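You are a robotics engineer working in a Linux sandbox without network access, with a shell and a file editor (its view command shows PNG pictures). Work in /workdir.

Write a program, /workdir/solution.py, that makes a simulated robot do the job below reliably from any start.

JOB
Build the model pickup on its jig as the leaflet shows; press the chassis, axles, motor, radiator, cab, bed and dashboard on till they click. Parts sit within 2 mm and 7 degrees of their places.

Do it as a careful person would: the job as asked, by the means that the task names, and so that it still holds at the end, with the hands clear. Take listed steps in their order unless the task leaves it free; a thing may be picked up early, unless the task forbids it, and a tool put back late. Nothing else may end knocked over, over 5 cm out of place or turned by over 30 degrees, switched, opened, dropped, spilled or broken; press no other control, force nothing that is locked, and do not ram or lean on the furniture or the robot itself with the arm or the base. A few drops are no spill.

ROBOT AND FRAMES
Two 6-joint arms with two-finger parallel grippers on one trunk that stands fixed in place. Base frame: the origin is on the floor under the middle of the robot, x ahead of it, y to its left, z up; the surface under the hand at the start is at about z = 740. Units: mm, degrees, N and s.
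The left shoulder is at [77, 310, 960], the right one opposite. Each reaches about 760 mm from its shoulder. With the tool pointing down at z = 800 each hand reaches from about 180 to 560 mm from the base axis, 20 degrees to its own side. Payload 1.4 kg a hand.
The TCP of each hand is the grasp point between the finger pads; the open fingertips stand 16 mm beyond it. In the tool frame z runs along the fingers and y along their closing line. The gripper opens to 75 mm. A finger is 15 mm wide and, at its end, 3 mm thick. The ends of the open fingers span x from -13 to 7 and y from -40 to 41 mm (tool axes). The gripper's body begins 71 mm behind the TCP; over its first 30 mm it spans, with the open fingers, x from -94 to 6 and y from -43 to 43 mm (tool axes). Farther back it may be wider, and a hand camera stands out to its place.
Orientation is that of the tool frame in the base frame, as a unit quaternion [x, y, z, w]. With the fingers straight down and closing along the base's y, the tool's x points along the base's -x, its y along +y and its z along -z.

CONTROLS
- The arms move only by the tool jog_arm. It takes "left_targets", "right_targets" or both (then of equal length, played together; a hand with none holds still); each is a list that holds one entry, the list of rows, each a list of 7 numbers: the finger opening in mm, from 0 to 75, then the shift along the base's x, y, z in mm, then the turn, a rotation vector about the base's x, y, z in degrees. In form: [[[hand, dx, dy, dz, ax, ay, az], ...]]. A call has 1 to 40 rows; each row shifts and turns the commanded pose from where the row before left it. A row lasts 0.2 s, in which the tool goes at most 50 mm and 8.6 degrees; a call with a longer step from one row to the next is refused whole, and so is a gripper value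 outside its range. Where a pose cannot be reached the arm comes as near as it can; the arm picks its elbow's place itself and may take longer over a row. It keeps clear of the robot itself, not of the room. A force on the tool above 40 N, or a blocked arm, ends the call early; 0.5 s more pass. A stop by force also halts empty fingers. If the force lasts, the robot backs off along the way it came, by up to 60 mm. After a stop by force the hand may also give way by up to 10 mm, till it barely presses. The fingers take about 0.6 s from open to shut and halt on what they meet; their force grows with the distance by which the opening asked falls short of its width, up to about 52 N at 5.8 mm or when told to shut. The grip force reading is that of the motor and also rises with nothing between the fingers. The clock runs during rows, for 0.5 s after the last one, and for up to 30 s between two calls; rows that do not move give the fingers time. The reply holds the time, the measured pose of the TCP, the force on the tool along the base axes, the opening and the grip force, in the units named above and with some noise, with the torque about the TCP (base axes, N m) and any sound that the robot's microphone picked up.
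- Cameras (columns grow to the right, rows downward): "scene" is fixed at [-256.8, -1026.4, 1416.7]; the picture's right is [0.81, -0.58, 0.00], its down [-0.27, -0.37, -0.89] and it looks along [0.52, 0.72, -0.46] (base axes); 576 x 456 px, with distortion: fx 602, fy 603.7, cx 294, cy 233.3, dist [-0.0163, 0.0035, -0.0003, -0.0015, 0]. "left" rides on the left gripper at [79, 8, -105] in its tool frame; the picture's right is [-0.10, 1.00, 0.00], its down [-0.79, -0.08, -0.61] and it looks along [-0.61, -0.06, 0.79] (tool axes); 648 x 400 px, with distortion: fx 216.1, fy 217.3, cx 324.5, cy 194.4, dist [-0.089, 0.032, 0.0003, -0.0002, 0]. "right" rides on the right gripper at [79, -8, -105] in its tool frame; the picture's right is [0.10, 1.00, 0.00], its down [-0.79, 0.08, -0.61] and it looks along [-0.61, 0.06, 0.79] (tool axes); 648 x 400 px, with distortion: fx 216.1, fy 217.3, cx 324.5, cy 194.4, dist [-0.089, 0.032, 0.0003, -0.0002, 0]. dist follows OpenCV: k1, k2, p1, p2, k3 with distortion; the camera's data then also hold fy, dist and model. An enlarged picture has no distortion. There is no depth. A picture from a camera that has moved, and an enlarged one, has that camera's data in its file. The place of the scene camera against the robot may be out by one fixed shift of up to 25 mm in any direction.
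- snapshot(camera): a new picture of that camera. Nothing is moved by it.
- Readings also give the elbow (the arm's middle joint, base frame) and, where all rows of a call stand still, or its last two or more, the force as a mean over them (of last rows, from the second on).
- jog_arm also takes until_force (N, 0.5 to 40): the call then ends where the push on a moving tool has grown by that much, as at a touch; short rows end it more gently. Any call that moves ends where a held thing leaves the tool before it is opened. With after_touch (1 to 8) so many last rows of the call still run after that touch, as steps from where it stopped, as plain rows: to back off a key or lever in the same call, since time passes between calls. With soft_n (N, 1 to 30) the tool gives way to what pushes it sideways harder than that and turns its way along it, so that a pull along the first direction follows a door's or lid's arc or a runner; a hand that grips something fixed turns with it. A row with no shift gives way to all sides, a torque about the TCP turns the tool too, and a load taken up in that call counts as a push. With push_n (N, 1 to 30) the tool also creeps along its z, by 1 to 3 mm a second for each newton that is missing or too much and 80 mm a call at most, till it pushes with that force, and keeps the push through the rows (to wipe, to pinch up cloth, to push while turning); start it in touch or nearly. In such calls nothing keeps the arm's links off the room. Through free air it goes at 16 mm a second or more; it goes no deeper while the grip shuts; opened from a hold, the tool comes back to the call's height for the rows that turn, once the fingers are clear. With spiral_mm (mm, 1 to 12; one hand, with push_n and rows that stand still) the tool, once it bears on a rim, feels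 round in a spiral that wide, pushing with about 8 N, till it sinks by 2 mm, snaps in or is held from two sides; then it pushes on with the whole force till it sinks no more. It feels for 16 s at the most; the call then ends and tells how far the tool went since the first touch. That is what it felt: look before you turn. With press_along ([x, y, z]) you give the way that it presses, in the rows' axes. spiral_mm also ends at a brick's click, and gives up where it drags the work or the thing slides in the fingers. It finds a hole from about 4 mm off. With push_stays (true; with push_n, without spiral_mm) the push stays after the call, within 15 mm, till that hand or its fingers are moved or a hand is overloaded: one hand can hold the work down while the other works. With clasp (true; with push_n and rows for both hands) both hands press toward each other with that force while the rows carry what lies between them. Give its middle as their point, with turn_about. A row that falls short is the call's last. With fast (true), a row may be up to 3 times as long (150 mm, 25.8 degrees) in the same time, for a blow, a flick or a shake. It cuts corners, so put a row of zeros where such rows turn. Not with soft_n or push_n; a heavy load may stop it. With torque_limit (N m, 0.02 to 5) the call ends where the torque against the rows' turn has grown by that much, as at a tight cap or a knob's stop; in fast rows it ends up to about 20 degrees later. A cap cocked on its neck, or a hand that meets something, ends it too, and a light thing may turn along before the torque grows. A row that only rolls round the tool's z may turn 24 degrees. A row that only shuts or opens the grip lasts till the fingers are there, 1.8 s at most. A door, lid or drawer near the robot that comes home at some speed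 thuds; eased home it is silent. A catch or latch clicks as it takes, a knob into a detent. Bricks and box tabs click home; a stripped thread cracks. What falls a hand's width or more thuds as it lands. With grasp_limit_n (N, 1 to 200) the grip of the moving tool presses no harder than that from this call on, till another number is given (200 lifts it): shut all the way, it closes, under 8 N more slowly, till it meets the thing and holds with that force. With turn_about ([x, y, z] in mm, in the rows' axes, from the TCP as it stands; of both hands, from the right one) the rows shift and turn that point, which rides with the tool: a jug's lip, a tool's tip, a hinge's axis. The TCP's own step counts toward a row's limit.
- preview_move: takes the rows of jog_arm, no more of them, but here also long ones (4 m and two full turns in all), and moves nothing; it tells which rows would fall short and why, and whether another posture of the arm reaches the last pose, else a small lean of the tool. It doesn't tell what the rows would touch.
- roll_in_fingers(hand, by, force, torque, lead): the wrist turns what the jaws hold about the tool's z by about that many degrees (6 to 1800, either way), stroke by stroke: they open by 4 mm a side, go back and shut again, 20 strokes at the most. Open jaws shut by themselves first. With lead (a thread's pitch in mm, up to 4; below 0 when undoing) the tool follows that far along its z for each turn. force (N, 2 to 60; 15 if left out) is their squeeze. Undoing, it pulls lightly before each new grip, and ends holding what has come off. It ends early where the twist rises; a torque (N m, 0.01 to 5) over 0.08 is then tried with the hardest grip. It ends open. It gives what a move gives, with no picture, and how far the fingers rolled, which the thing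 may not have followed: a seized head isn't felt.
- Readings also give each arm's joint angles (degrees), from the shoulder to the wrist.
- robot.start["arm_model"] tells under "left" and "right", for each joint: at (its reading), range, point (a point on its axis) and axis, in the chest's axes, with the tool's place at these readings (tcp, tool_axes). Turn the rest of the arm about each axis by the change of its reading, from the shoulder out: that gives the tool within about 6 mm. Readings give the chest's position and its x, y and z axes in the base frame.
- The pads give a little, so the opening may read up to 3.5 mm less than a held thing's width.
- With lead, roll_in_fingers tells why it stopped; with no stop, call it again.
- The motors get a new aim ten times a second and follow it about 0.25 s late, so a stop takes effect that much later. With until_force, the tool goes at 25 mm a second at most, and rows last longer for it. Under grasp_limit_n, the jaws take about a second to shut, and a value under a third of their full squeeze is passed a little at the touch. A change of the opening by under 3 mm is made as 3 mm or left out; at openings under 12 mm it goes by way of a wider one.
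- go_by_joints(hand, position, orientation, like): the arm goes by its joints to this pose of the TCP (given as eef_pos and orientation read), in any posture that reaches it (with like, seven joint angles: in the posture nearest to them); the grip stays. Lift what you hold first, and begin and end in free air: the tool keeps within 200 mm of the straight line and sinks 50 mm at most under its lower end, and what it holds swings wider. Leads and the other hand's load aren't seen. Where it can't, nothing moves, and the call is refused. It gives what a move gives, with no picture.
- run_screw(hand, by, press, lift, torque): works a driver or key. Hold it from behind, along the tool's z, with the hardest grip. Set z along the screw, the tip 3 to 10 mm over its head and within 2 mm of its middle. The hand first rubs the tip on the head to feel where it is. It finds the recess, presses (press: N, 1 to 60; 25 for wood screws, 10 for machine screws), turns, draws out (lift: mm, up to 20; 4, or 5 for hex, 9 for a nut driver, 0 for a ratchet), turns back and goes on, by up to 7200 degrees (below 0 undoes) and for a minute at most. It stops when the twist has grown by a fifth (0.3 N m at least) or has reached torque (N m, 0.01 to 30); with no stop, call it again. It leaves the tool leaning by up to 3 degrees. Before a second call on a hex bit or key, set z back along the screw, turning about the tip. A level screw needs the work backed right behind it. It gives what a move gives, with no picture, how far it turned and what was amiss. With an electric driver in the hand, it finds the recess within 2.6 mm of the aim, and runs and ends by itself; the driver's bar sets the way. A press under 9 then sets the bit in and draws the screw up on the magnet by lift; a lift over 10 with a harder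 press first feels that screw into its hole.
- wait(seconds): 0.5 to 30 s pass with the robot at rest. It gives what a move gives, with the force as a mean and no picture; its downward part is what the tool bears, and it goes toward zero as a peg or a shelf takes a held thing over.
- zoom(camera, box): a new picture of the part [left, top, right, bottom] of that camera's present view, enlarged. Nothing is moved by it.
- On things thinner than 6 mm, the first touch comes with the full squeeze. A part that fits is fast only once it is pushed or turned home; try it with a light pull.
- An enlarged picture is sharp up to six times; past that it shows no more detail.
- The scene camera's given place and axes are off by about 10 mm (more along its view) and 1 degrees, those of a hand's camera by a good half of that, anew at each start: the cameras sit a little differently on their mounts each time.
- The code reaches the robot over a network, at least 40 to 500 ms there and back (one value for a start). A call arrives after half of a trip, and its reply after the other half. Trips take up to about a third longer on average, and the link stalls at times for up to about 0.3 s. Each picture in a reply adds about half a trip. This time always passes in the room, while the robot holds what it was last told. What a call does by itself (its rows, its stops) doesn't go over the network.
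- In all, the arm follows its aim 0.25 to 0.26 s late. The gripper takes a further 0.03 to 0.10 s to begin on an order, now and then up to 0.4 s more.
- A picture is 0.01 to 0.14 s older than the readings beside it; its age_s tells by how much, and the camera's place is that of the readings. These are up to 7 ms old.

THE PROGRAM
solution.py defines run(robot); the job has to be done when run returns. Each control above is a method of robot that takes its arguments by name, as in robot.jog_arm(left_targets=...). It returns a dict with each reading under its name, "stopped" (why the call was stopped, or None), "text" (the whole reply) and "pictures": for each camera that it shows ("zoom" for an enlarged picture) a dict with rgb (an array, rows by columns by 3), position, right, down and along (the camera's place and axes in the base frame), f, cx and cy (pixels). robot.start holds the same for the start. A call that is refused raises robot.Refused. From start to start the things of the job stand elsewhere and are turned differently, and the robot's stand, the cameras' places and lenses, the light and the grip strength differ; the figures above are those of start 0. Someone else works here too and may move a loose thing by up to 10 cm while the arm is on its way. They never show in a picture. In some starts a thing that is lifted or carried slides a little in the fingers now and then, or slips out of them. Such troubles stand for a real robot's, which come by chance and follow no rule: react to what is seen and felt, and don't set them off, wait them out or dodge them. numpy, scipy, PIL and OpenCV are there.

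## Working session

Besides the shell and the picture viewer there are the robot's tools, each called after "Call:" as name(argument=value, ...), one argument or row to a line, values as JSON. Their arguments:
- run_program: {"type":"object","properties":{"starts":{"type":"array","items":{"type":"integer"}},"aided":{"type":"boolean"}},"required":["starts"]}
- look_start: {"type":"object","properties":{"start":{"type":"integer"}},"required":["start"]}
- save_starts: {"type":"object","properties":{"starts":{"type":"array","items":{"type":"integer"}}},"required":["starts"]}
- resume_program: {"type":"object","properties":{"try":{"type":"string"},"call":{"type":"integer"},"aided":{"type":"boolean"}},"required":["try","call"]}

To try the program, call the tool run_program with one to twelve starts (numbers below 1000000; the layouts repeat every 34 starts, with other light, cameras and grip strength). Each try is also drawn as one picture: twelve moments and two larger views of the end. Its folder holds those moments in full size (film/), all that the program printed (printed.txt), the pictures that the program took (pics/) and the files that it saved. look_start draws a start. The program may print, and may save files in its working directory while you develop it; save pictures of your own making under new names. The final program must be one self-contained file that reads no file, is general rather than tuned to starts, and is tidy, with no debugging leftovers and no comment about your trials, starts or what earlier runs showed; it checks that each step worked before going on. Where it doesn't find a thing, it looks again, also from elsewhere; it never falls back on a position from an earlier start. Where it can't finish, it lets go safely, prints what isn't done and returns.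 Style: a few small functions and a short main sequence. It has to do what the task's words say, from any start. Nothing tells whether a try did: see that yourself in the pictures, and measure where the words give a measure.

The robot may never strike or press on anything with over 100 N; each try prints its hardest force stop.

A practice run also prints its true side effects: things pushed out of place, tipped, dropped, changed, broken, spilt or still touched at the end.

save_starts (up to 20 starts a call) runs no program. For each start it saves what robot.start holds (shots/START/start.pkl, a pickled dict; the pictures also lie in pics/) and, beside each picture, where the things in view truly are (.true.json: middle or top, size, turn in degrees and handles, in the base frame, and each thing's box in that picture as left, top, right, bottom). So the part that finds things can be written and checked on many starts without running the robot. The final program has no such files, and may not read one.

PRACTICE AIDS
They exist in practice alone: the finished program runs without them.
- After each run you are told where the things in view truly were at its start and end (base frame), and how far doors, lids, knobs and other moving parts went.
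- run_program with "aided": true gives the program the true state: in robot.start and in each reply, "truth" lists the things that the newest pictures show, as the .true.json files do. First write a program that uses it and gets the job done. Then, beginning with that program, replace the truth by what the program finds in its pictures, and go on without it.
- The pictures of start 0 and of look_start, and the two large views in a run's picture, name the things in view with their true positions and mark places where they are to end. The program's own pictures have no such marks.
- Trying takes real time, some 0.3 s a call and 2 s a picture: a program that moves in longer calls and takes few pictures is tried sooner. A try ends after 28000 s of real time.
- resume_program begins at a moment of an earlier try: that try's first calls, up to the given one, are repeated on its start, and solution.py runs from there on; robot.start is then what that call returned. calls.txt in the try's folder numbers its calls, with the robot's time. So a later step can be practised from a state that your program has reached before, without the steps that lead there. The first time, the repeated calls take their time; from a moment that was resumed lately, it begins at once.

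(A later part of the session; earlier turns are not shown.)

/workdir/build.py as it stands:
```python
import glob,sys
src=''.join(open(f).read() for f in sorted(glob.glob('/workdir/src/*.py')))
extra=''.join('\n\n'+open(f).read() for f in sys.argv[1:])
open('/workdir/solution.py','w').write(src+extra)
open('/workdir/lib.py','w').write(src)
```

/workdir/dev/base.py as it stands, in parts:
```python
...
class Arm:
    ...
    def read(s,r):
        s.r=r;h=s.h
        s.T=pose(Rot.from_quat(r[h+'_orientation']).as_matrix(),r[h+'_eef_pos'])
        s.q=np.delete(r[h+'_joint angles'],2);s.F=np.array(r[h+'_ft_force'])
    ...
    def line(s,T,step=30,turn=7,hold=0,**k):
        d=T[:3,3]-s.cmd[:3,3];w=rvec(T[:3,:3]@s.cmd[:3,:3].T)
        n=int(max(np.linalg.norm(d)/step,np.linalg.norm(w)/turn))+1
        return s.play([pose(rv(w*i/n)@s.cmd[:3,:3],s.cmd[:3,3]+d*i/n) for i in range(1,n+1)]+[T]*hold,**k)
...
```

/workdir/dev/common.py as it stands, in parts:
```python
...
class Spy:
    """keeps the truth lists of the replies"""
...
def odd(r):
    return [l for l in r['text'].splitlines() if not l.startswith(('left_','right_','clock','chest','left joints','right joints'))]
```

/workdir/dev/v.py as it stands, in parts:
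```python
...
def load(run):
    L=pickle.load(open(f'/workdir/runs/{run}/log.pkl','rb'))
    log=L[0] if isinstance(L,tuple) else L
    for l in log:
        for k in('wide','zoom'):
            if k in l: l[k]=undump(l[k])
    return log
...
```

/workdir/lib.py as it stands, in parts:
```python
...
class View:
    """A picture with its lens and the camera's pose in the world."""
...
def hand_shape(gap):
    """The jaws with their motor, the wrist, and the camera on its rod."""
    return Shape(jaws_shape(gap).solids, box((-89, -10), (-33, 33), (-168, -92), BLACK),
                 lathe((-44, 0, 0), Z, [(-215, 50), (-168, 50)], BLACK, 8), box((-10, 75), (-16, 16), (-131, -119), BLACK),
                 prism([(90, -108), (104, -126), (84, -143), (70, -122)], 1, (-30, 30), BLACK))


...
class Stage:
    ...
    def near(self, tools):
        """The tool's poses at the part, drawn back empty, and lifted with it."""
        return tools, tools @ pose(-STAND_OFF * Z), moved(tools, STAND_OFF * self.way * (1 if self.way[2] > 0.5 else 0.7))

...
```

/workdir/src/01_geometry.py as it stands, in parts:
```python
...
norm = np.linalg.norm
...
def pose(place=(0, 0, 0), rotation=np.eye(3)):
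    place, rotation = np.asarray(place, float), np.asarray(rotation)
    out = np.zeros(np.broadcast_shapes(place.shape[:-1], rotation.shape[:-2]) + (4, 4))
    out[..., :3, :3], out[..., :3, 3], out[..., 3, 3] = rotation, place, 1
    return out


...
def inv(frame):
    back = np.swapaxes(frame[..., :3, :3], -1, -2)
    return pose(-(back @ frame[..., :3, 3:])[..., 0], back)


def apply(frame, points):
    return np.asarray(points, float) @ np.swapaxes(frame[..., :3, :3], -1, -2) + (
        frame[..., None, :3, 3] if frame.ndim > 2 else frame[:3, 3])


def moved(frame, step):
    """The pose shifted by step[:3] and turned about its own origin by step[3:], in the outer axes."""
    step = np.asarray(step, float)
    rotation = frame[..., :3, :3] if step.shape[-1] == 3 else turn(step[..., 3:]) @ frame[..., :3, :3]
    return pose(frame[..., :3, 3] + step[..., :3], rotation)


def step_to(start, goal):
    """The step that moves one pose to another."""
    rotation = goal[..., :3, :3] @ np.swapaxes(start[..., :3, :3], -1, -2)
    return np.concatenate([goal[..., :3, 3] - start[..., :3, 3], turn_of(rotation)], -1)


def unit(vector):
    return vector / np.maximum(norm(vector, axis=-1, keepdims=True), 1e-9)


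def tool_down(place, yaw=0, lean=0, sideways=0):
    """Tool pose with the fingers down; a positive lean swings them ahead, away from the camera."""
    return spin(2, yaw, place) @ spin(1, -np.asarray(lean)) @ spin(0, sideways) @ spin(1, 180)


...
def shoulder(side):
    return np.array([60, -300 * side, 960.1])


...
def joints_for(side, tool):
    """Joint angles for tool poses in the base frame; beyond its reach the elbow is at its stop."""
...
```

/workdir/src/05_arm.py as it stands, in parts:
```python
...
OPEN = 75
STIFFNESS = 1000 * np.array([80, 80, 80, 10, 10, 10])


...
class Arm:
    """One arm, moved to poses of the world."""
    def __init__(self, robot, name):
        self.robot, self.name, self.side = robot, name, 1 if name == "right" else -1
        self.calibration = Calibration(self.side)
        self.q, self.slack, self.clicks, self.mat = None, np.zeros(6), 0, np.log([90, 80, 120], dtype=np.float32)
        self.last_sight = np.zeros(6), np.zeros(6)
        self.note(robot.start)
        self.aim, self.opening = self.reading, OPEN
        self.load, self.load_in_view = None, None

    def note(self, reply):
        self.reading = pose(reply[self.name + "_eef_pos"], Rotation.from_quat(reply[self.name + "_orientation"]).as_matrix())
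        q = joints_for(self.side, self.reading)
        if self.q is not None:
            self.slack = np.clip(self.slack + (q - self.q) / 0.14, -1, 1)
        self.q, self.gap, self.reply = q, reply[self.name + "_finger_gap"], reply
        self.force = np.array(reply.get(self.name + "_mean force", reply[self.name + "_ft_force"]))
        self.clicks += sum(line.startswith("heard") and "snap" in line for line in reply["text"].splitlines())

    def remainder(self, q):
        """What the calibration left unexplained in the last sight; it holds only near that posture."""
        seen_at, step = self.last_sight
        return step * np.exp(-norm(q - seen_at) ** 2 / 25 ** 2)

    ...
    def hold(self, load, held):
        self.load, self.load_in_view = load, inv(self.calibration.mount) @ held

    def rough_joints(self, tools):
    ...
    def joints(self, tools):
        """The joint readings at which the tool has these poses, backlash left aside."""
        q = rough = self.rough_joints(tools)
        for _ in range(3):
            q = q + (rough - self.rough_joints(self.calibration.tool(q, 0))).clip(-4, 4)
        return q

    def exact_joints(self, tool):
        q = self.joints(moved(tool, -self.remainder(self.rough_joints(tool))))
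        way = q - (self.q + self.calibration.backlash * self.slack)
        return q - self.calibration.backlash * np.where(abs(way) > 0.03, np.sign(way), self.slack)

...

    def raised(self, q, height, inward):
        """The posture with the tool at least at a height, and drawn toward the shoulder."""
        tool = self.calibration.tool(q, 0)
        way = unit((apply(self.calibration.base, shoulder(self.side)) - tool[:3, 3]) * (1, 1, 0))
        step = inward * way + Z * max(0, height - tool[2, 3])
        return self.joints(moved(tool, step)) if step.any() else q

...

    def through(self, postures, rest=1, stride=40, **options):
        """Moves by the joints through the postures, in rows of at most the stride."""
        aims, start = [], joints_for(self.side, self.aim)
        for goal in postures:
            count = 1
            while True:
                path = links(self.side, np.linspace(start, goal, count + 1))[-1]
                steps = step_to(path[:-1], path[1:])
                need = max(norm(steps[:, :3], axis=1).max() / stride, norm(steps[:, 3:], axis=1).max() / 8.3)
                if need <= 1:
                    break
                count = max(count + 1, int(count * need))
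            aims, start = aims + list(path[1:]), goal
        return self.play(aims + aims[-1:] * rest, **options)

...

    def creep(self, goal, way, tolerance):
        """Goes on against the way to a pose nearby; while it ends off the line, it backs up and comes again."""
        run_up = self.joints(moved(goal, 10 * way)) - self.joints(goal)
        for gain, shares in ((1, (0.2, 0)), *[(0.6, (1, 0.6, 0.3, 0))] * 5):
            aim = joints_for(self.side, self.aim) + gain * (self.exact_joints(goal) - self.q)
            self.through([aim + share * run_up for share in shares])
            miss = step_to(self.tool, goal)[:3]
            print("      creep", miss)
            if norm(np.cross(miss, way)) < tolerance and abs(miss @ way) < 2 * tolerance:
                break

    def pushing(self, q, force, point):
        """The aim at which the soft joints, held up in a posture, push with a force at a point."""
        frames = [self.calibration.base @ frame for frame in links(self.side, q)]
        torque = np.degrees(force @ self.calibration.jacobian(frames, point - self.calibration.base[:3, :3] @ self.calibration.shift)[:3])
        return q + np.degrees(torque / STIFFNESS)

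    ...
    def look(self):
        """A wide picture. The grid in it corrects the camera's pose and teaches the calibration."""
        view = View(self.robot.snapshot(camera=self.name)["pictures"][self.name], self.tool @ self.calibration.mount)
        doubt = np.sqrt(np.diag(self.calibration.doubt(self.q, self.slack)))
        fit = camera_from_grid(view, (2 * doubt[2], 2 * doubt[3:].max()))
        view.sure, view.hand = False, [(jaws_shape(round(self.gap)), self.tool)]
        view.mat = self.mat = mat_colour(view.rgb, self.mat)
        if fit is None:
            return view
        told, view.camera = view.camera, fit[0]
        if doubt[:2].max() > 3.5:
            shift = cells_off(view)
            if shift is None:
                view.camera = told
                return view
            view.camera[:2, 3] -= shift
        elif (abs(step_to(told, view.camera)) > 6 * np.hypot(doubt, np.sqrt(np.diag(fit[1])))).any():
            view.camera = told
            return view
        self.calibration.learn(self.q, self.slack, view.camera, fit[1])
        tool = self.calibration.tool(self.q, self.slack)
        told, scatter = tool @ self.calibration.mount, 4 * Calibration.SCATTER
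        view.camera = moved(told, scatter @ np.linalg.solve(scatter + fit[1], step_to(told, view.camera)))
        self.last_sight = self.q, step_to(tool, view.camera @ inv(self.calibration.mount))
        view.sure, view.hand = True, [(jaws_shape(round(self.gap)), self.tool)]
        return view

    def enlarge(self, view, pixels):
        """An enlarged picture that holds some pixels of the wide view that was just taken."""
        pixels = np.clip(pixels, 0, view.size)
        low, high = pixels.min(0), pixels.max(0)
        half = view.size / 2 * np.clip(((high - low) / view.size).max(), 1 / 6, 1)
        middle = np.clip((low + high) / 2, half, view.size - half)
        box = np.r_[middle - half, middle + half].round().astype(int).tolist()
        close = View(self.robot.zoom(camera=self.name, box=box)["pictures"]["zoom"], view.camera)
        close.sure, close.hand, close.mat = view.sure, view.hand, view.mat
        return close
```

```bash
cd /workdir && grep -l spiral dev/*.py; grep -l spiral runs/*/solution.py 2>/dev/null; ls runs/015_start11 | head -30 | tr '\n' ' '; for r in 014 015 016 017 018; do echo == $r; tail -n 14 runs/${r}_start11/printed.txt | cut -c1-170; done; cat dev/x10.py dev/x11.py
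```

```text
calls.txt film film.png log.pkl pics printed.txt solution.py == 014
0 T z 16.0 True 9:12.7/-0.2 6:9.8/-0.1 3:7.5/-0.1 0:3.5/0.0 -3:0.4/0.0 -6:-0.5/-0.1 | -0.5
40 T z 16.1 True 9:10.5/-0.2 6:8.0/-0.3 3:4.5/-0.2 0:2.7/-0.3 -3:0.3/-0.4 -6:0.1/-0.8 | 0.9
50 T z 14.9 True 9:11.5/-0.0 6:8.4/-0.0 3:5.6/-0.0 0:2.4/0.0 -3:0.4/-0.5 -6:0.3/-1.1 | 0.9
60 T z 37.5 False -3:-1.5/-0.1 -6:-4.0/-0.1 -9:-7.9/0.2 -12:-10.5/-0.0 -15:-11.1/-0.0 -18:-11.6/-0.0 | -11.6
-25 T z 16.6 True 9:12.7/-0.2 6:9.8/-0.2 3:6.0/-0.1 0:2.7/-0.1 -3:1.5/-0.2 -6:1.1/-0.1 | 1.6
-35 T z 16.0 True 21:11.0/-4.4 | 11.4
-45 unreachable [  2.5   83.26  37.13 100.12  87.84  -0.86]
0 {'stopped': None, 'right hand would fall short': "row 34, 35, 36, 37, 38, 39, 40 (row 34: the arm would meet the robot's body; short by 5.0 mm and 0.0 degrees; no clear
90  right hand would fall short: row 26, 27, 28, 29, 30, 31, 32, 33, 34, 35, 36, 37, 38, 39, 40 (row 26: the arm would meet the robot's body; short by 4.0 mm and 0.0 degr
-90  right hand would fall short: row 18, 19, 20, 21, 22, 23, 24, 25, 26, 27, 28, 29, 30, 31, 32, 33, 34, 35, 36, 37, 38, 39, 40 (row 18: joint 6 at its end (1 is at the 
== 015
55 T z 24.2 False -6:19.5/0.2 -9:17.4/0.2 -12:14.6/0.2 -15:14.1/0.6 -18:13.5/0.5 | 13.5
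65 T z 50.5 True -6:45.3/0.3 -9:42.1/0.4 -12:40.4/0.1 -15:39.9/0.1 -18:39.3/0.1 | 40.6
75 T z 75.3 False -3:73.1/0.2 -6:69.8/0.3 -9:68.0/0.3 -12:67.3/0.3 -15:67.4/0.2 | 67.4
-35 T z 16.0 True 6:22.5/0.3 3:19.8/0.4 0:17.6/0.5 -3:17.1/0.5 -6:16.8/1.1 | 17.7
-40 T z 22.8 True 0:22.8/0.4 -3:20.8/0.1 -6:19.9/0.2 -9:18.8/0.3 -12:18.3/0.5 | 19.2
-45 T z 31.8 True 9:40.2/0.6 6:37.6/0.3 3:36.6/0.2 0:36.5/0.4 -3:35.9/0.7 | 36.8
-55 T z 49.1 True 12:74.7/0.4 | 75.1
== 016
right_joint angles: [-29.2, -0.5, 0.0, 101.5, 74.2, 89.4, -31.6]
right_elbow: [75.9, -309.2, 1224.1]
left joints allow a turn about the tool's z of: [70.0, -170.0]
chest position: [-0.1, -0.1, 960.0]
chest axes: [[1.0, 0.0, 0.0], [0.0, 1.0, 0.0], [0.0, 0.0, 1.0]]
Traceback (most recent call last):
  File "solution.py", line 1772, in run
    held=pick(b,part,m);print('gap',a.gap,a.reply['text']);print('held off',step_to(pose(),held@m.grip))
                                                                                           ~~~~^~~~~~~
ValueError: matmul: Input operand 0 does not have enough dimensions (has 0, gufunc core with signature (n?,k),(k,m?)->(n?,m?) requires 1)
== 017
5 [ 0.12 -0.06  4.09  0.17  0.29 -0.17] [-3.9   2.73  0.15] []
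2 [-0.22 -0.02  1.65  0.02  0.16  0.  ] [ 4.32 -2.95  2.31] []
0 [-0.24  0.03  1.63 -0.06  0.09 -0.01] [ 3.69 -2.5   2.01] []
-2 [-0.42  0.07  1.54 -0.15  0.01 -0.07] [ 5.23 -3.53  3.33] []
F 4 [-1.25  0.09  1.04 -0.31  0.01 -0.05] [ 6.39 -3.72  4.26] [] None
F 8 [-1.37 -0.1  -0.44 -0.39  0.09 -0.08] [ 4.94 -2.64  8.66] [] None
F 12 [-1.74 -0.06 -1.11 -0.39  0.24 -0.12] [ 4.82 -3.25 12.3 ] [] None
F 16 [-1.85  0.75 -2.03 -0.38  0.25 -0.09] [ 4.41 -3.23 16.58] [] None
F 20 [-1.99  0.59 -3.75 -0.47  0.17 -0.12] [-0.65  0.4  18.62] [] None
F 24 [-2.36  0.82 -4.06 -0.33  0.32 -0.1 ] [-1.29  0.87 22.09] [] None
F 28 [-3.97  2.16 -6.32 -0.09  0.58 -0.05] [-0.34  0.05 25.16] [] None
[-0.54 -0.15 -0.65 -1.05 -0.52 -0.08]
   fit 9 run chassis q0.74 [-0.2  0.2  0.3 -0.1 -0.1 -0.1] 
   fit 11 run jig q0.70 [ 0.   0.2 -0.1 -0.1  0.2 -0.1] 
== 018
2 enc [ 0.24 -0.32  1.71] seen [-0.16 -0.22  1.67 -0.05  0.14 -0.08] [ 3.33 -2.38  0.4 ] []
0 enc [-0.18  0.11  1.94] seen [-0.37 -0.1   1.87 -0.18 -0.02 -0.07] [ 5.26 -4.26  1.38] []
-2 enc [-0.33 -0.18  1.64] seen [-0.4  -0.09  1.82 -0.17 -0.01 -0.04] [-3.44  2.12  2.42] []
F3 enc [-1.   -0.23  1.44] seen [-0.69 -0.02  1.72 -0.47 -0.04 -0.07] [ 3.31 -1.56  2.76] []
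F6 enc [-1.53 -0.44  0.43] seen [-0.7  -0.02  1.14 -0.62 -0.   -0.09] [ 5.35 -2.82  5.75] []
F9 enc [-1.69 -0.17 -0.57] seen [-0.71  0.04  0.69 -0.71 -0.08 -0.07] [ 4.33 -3.    8.39] []
F12 enc [-1.81 -0.06 -1.02] seen [-0.68  0.05  0.63 -0.7  -0.03 -0.06] [ 0.06 -0.12 11.18] []
F16 enc [-2.54  0.33 -1.88] seen [-0.7   0.05  0.55 -0.73 -0.09 -0.06] [ 2.38 -1.21 15.6 ] []
F22 enc [-2.51  0.22 -3.93] seen [-0.45 -0.17 -0.53 -0.83 -0.21 -0.04] [-0.07 -0.09 20.37] ['heard: snap']
F28 enc [-4.37  1.85 -6.02] seen [-0.44 -0.18 -0.58 -0.79 -0.18 -0.04] [ 0.17 -0.22 25.14] []
F0 enc [-0.13 -0.24 -0.59] seen [-0.46 -0.17 -0.56 -0.79 -0.19 -0.04] [ 2.46 -2.38 -0.11] []
pull3 enc [-0.09 -0.47 -0.12] seen [-0.49 -0.16 -0.57 -0.84 -0.27 -0.04] [ 2.85 -1.5  -3.15] []
pull6 enc [-0.03 -0.53  0.54] seen [-0.47 -0.17 -0.51 -0.77 -0.16 -0.04] [-6.93  4.91 -7.94] []
pull9 enc [ 0.19 -0.77  1.2 ] seen [-0.47 -0.21 -0.57 -0.72 -0.19 -0.05] [ 4.29 -2.43 -9.11] []
def run(robot):
    robot=Spy(robot);b,st=load_state(robot,'/workdir/runs/013_start11/state.pkl');R,L=b.arms;rng=np.random.default_rng(0);log=[]
    for a,T in ((L,tool_down((200,80,90),0,10)),(R,tool_down((240,-80,90),60,10))):
        b.travel(a,T);aim0=aim=joints_for(a.side,a.aim);way=np.ones(6)
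        for k in range(90):
            way=np.where(rng.random(6)<.3,-way,way);way=np.where(abs(aim-aim0)>3,-np.sign(aim-aim0),way)
            d=way*rng.choice([0,.1,.2,.4,.8],6);n=rng.choice([1,2,4]);rest=rng.choice([0,2])
            qs=[aim+d*(i+1)/n for i in range(n)];q0=a.q;a.through(qs,rest=rest);aim=qs[-1]
            log.append((a.side,n,rest,d,aim,q0,a.q,a.reply[a.name+'_joint angles']))
        print(a.reply[a.name+'_eef_pos'],a.reply[a.name+'_orientation'],a.reply[a.name+'_joint angles'])
    pickle.dump(log,open('log.pkl','wb'))
def run(robot):
    robot=Spy(robot);b,st=load_state(robot,'/workdir/runs/013_start11/state.pkl');R,L=b.arms;log=[]
    a=L;b.travel(a,tool_down((200,80,90),0,10));aim0=a.aim
    def rec(tag): log.append((tag,a.aim,a.reading,np.array(a.reply[a.name+'_joint angles'])[[0,1,3,4,5,6]],a.reply['clock'],a.force))
    rec('start')
    for k in range(4): a.note(robot.wait(seconds=2));rec('wait')
    for ax in range(6):
        s=(.4,.4,.6,.12,.12,.12)[ax]
        for d in [1]*12+[-1]*20+[1]*8:
            a.play([moved(a.aim,np.eye(6)[ax]*s*d)]);rec(ax)
    pickle.dump(log,open('log.pkl','wb'))
```

```bash
cd /workdir && mkdir -p backup && tar czf backup/$(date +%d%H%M).tgz src dev/*.py && python - <<'EOF'
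import re
p='src/05_arm.py';s=open(p).read()
s=s.replace('''STIFFNESS = 1000 * np.array([80, 80, 80, 10, 10, 10])
''','''STIFFNESS, FLEX = 1000 * np.array([80, 80, 80, 10, 10, 10]), 0.22


class Mishap(Exception):
    """Something did not go as planned."""
''')
s=s.replace('''        self.aim, self.opening = self.reading, OPEN
        self.load, self.load_in_view = None, None

    def note(self, reply):
''','''        self.camera_as_told = apply(inv(self.reading), robot.start["pictures"][name]["position"])
        self.aim, self.adrift, self.opening = self.reading, True, OPEN
        self.load, self.load_in_view, self.load_gap = None, None, 0

    def call(self, control, **arguments):
        """Works a control of the robot and takes note of what it heard and read."""
        reply = getattr(self.robot, control)(**arguments)
        self.clicks += sum(line.startswith("heard") and "snap" in line for line in reply["text"].splitlines())
        if self.name + "_eef_pos" in reply:
            self.note(reply)
        return reply

    def note(self, reply):
''')
s=s.replace('''        self.clicks += sum(line.startswith("heard") and "snap" in line for line in reply["text"].splitlines())

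    def remainder''','''
    def remainder''')
s=s.replace('''        self.load, self.load_in_view = load, inv(self.calibration.mount) @ held
''','''        self.load, self.load_in_view, self.load_gap = load, inv(self.calibration.mount) @ held, self.gap

    def release(self):
        """Gives up the load where it is."""
        self.load.pose, self.load = self.tool @ self.held, None
''')
old=s[s.index('    def raised(self'):s.index('    def through(self')]
s=s.replace(old,'''    def shapes(self):
        """The hand and its load, each with its pose in the tool's frame."""
        return [(hand_shape(round(max(self.gap, self.opening))), pose())] + ([(self.load.kind.shape, self.held)] if self.load else [])

    def raised(self, q, height, inward):
        """The posture with the hand and its load at least at a height, and drawn toward the shoulder."""
        tool = self.calibration.tool(q, 0)
        way = unit((apply(self.calibration.base, shoulder(self.side)) - tool[:3, 3]) * (1, 1, 0))
        lowest = min(apply(tool @ held, shape.outline)[:, 2].min() for shape, held in self.shapes())
        step = inward * way + Z * max(0, height - lowest)
        return self.joints(moved(tool, step)) if step.any() else q

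    def play(self, aims, **options):
        """Runs through commanded poses of the base frame; tells whether the arm kept up with them."""
        for first in range(0, len(aims), 40):
            path = np.array([self.aim, *aims[first:first + 40]])
            rows = np.c_[np.full(len(path) - 1, self.opening), step_to(path[:-1], path[1:])]
            reply = self.call("jog_arm", **{self.name + "_targets": [rows.round(4).tolist()]}, **options)
            stopped = reply["stopped"] or "short" in reply["text"] or options
            self.aim, self.adrift = (self.reading, True) if stopped else (path[-1], self.adrift)
            if self.load and self.gap < max(self.load_gap - 5, self.load_gap / 2):
                name = self.load.kind.name
                self.release()
                raise Mishap(f"the {name} slipped out of the fingers")
            if stopped:
                return False
        return True

    def anchor(self):
        """After a stop the commanded pose is known only roughly; this sets it anew. Needs free air."""
        if self.adrift:
            try:
                reply = self.call("go_by_joints", hand=self.name, position=self.aim[:3, 3].tolist(), like=self.reply[self.name + "_joint angles"],
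                                  orientation=Rotation.from_matrix(self.aim[:3, :3]).as_quat().tolist())
            except self.robot.Refused:
                return
            self.adrift = bool(reply["stopped"])

''')
old=s[s.index('    def creep(self'):s.index('    def pushing(self')]
s=s.replace(old,'''    def creep(self, goal, way, tolerance):
        """Goes on against the way to a pose nearby; while it ends off the line, it backs up and comes again.
        Tells whether it got near."""
        run_up = self.joints(moved(goal, 10 * way)) - self.joints(goal)
        for gain, shares in ((1, (0.2, 0)), *[(0.6, (1, 0.6, 0.3, 0))] * 5):
            aim = joints_for(self.side, self.aim) + gain * (self.exact_joints(goal) - self.q)
            self.through([aim + share * run_up for share in shares])
            miss = step_to(self.tool, goal)[:3]
            if norm(miss) > 7 or norm(np.cross(miss, way)) < tolerance and abs(miss @ way) < 1.2:
                break
        return norm(miss) < 4

''')
s=s.replace('''        view = View(self.robot.snapshot(camera=self.name)["pictures"][self.name], self.tool @ self.calibration.mount)
''','''        for _ in range(3):
            picture = self.call("snapshot", camera=self.name)["pictures"][self.name]
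            if norm(apply(self.reading, self.camera_as_told) - picture["position"]) < 0.9:
                break
            self.call("wait", seconds=0.5)
        view = View(picture, self.tool @ self.calibration.mount)
''')
s=s.replace('''View(self.robot.zoom(camera=self.name, box=box)["pictures"]["zoom"], view.camera)''','''View(self.call("zoom", camera=self.name, box=box)["pictures"]["zoom"], view.camera)''')
open(p,'w').write(s)
EOF
cat > dev/x14.py <<'EOF'
def run(robot):
    robot=Spy(robot);R,L=Arm(robot,'right'),Arm(robot,'left');a=R
    def probe(tag):
        o=[]
        for k in range(4):
            for s in (1,-1):
                q=joints_for(a.side,T)
                a.through([q+s*np.array([3,3,-3,3,3,3]),q],stride=10,rest=1);o.append(step_to(a.aim,a.reading))
        print(tag,np.mean(o,0),np.std(o,0))
    T=tool_down((330,-200,900),20,10)
    a.through([joints_for(a.side,T)]);probe('start')
    t=time.time();a.anchor();print(a.adrift,time.time()-t,odd(a.reply),a.reply['clock'],step_to(a.aim,a.reading));probe('anchored')
    for k in range(3):
        a.through([joints_for(a.side,moved(T,(30,20*k,-30)))],stride=5,until_force=0.5);print(odd(a.reply),a.reply['stopped'])
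        a.through([joints_for(a.side,T)]);probe('stopped')
        a.anchor();print(a.adrift,odd(a.reply),step_to(a.aim,a.reading));probe('anchored')
    # pushing scale
    q=a.q;print(a.pushing(q,np.array([0,0,-10.]),a.tool[:3,3])-q, step_to(a.calibration.tool(q,0),a.calibration.tool(a.pushing(q,np.array([0,0,-10.]),a.tool[:3,3]),0)))
EOF
python build.py dev/common.py dev/x14.py
```

```text
(no output)
```

Call:
run_program(
  starts=[11],
)

```text
start 11: the program ran to its end; ended at 91 s after 75 calls; force stops 0; side effects: none; picture: runs/028_start11/film.png
truly, at the start (base frame, mm): chrome truck bumper middle [282.0, 311.0, 754.0], turned 118.0 degrees; whitewall wheel middle [384.0, 311.0, 773.0], turned -90.0 degrees; whitewall wheel middle [430.0, 311.0, 773.0], turned -90.0 degrees; chrome truck bumper middle [302.0, 177.0, 754.0], turned -106.0 degrees; whitewall wheel middle [476.0, 311.0, 773.0], turned -90.0 degrees; whitewall wheel middle [522.0, 311.0, 773.0], turned -90.0 degrees; tan bucket seat middle [249.0, -246.0, 763.0], turned -165.0 degrees; tan bucket seat middle [521.0, 39.0, 763.0], turned -59.0 degrees; chrome windshield middle [398.0, -224.0, 761.0], turned -111.0 degrees; chrome roll bar middle [254.0, -293.0, 769.0], turned 125.0 degrees; white fuel tank middle [319.0, -311.0, 760.0], turned 2.0 degrees; black chassis middle [323.0, 10.0, 754.0], turned -90.0 degrees; gray axle middle [372.0, -28.0, 751.0], turned -176.0 degrees; gray axle middle [472.0, 175.0, 751.0], turned 14.0 degrees; yellow truck motor middle [383.0, 205.0, 765.0], turned -90.0 degrees; chrome radiator shell middle [264.0, 28.0, 753.0], turned -141.0 degrees
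truly, at the end (base frame, mm): chrome truck bumper middle [282.0, 311.0, 754.0], turned 118.0 degrees; whitewall wheel middle [384.0, 311.0, 773.0], turned -90.0 degrees; whitewall wheel middle [430.0, 311.0, 773.0], turned -90.0 degrees; chrome truck bumper middle [302.0, 177.0, 754.0], turned -106.0 degrees; whitewall wheel middle [476.0, 311.0, 773.0], turned -90.0 degrees; whitewall wheel middle [522.0, 311.0, 773.0], turned -90.0 degrees; tan bucket seat middle [249.0, -246.0, 763.0], turned -165.0 degrees; chrome windshield middle [398.0, -224.0, 761.0], turned -111.0 degrees; chrome roll bar middle [254.0, -293.0, 769.0], turned 125.0 degrees; white fuel tank middle [319.0, -311.0, 760.0], turned 2.0 degrees; black chassis middle [323.0, 10.0, 754.0], turned -90.0 degrees; gray axle middle [372.0, -28.0, 751.0], turned -176.0 degrees; gray axle middle [472.0, 175.0, 751.0], turned 14.0 degrees; yellow truck motor middle [383.0, 205.0, 765.0], turned -90.0 degrees; chrome radiator shell middle [264.0, 28.0, 753.0], turned -141.0 degrees; red truck cab middle [488.0, -153.0, 763.0], turned -44.0 degrees
start [-0.4  -0.06 -0.23  0.03  0.07 -0.02] [0.63 0.77 0.44 0.3  0.14 0.13]
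False 0.3658134937286377 [] 12.6 [0.6  0.2  1.   0.21 0.02 0.02]
anchored [-0.26  0.14 -0.55  0.07  0.17 -0.03] [0.27 0.92 0.74 0.32 0.17 0.23]
["stopped in row 2 (right hand): the force on the tool changed by as much as was asked; the commanded pose now lies on the row's line, as far along as the tool got"] stopped in row 2 (right hand): the force on the tool changed by as much as was asked; the commanded pose now lies on the row's line, as far along as the tool got
stopped [ 0.59  0.34  0.27 -0.28 -0.14 -0.23] [0.35 0.76 0.73 0.32 0.21 0.16]
False [] [ 0.9   0.3   1.4   0.07 -0.36 -0.23]
anchored [-0.15  0.12 -0.04 -0.08  0.08  0.04] [0.55 0.58 0.73 0.28 0.22 0.19]
["stopped in row 2 (right hand): the force on the tool changed by as much as was asked; the commanded pose now lies on the row's line, as far along as the tool got"] stopped in row 2 (right hand): the force on the tool changed by as much as was asked; the commanded pose now lies on the row's line, as far along as the tool got
stopped [-1.25 -0.93 -0.59 -0.23  0.01  0.06] [0.46 0.67 0.87 0.27 0.22 0.11]
False [] [-0.6  -1.3  -0.5  -0.02 -0.02  0.11]
anchored [-0.18  0.01 -0.76 -0.06  0.16 -0.  ] [0.32 0.46 0.43 0.29 0.17 0.15]
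["stopped in row 2 (right hand): the force on the tool changed by as much as was asked; the commanded pose now lies on the row's line, as far along as the tool got"] stopped in row 2 (right hand): the force on the tool changed by as much as was asked; the commanded pose now lies on the row's line, as far along as the tool got
stopped [-0.84 -1.71  1.05 -0.24 -0.19 -0.09] [0.52 0.69 0.67 0.19 0.16 0.09]
False [] [-0.   -0.4   0.9   0.03 -0.25 -0.  ]
anchored [-0.14 -0.59 -0.4   0.07  0.07  0.02] [0.52 0.64 0.66 0.3  0.18 0.14]
[ 0.    1.91  1.7  -0.14  0.07 -0.02] [-10.56  -4.09 -15.46  -1.25   3.2    0.01]
```

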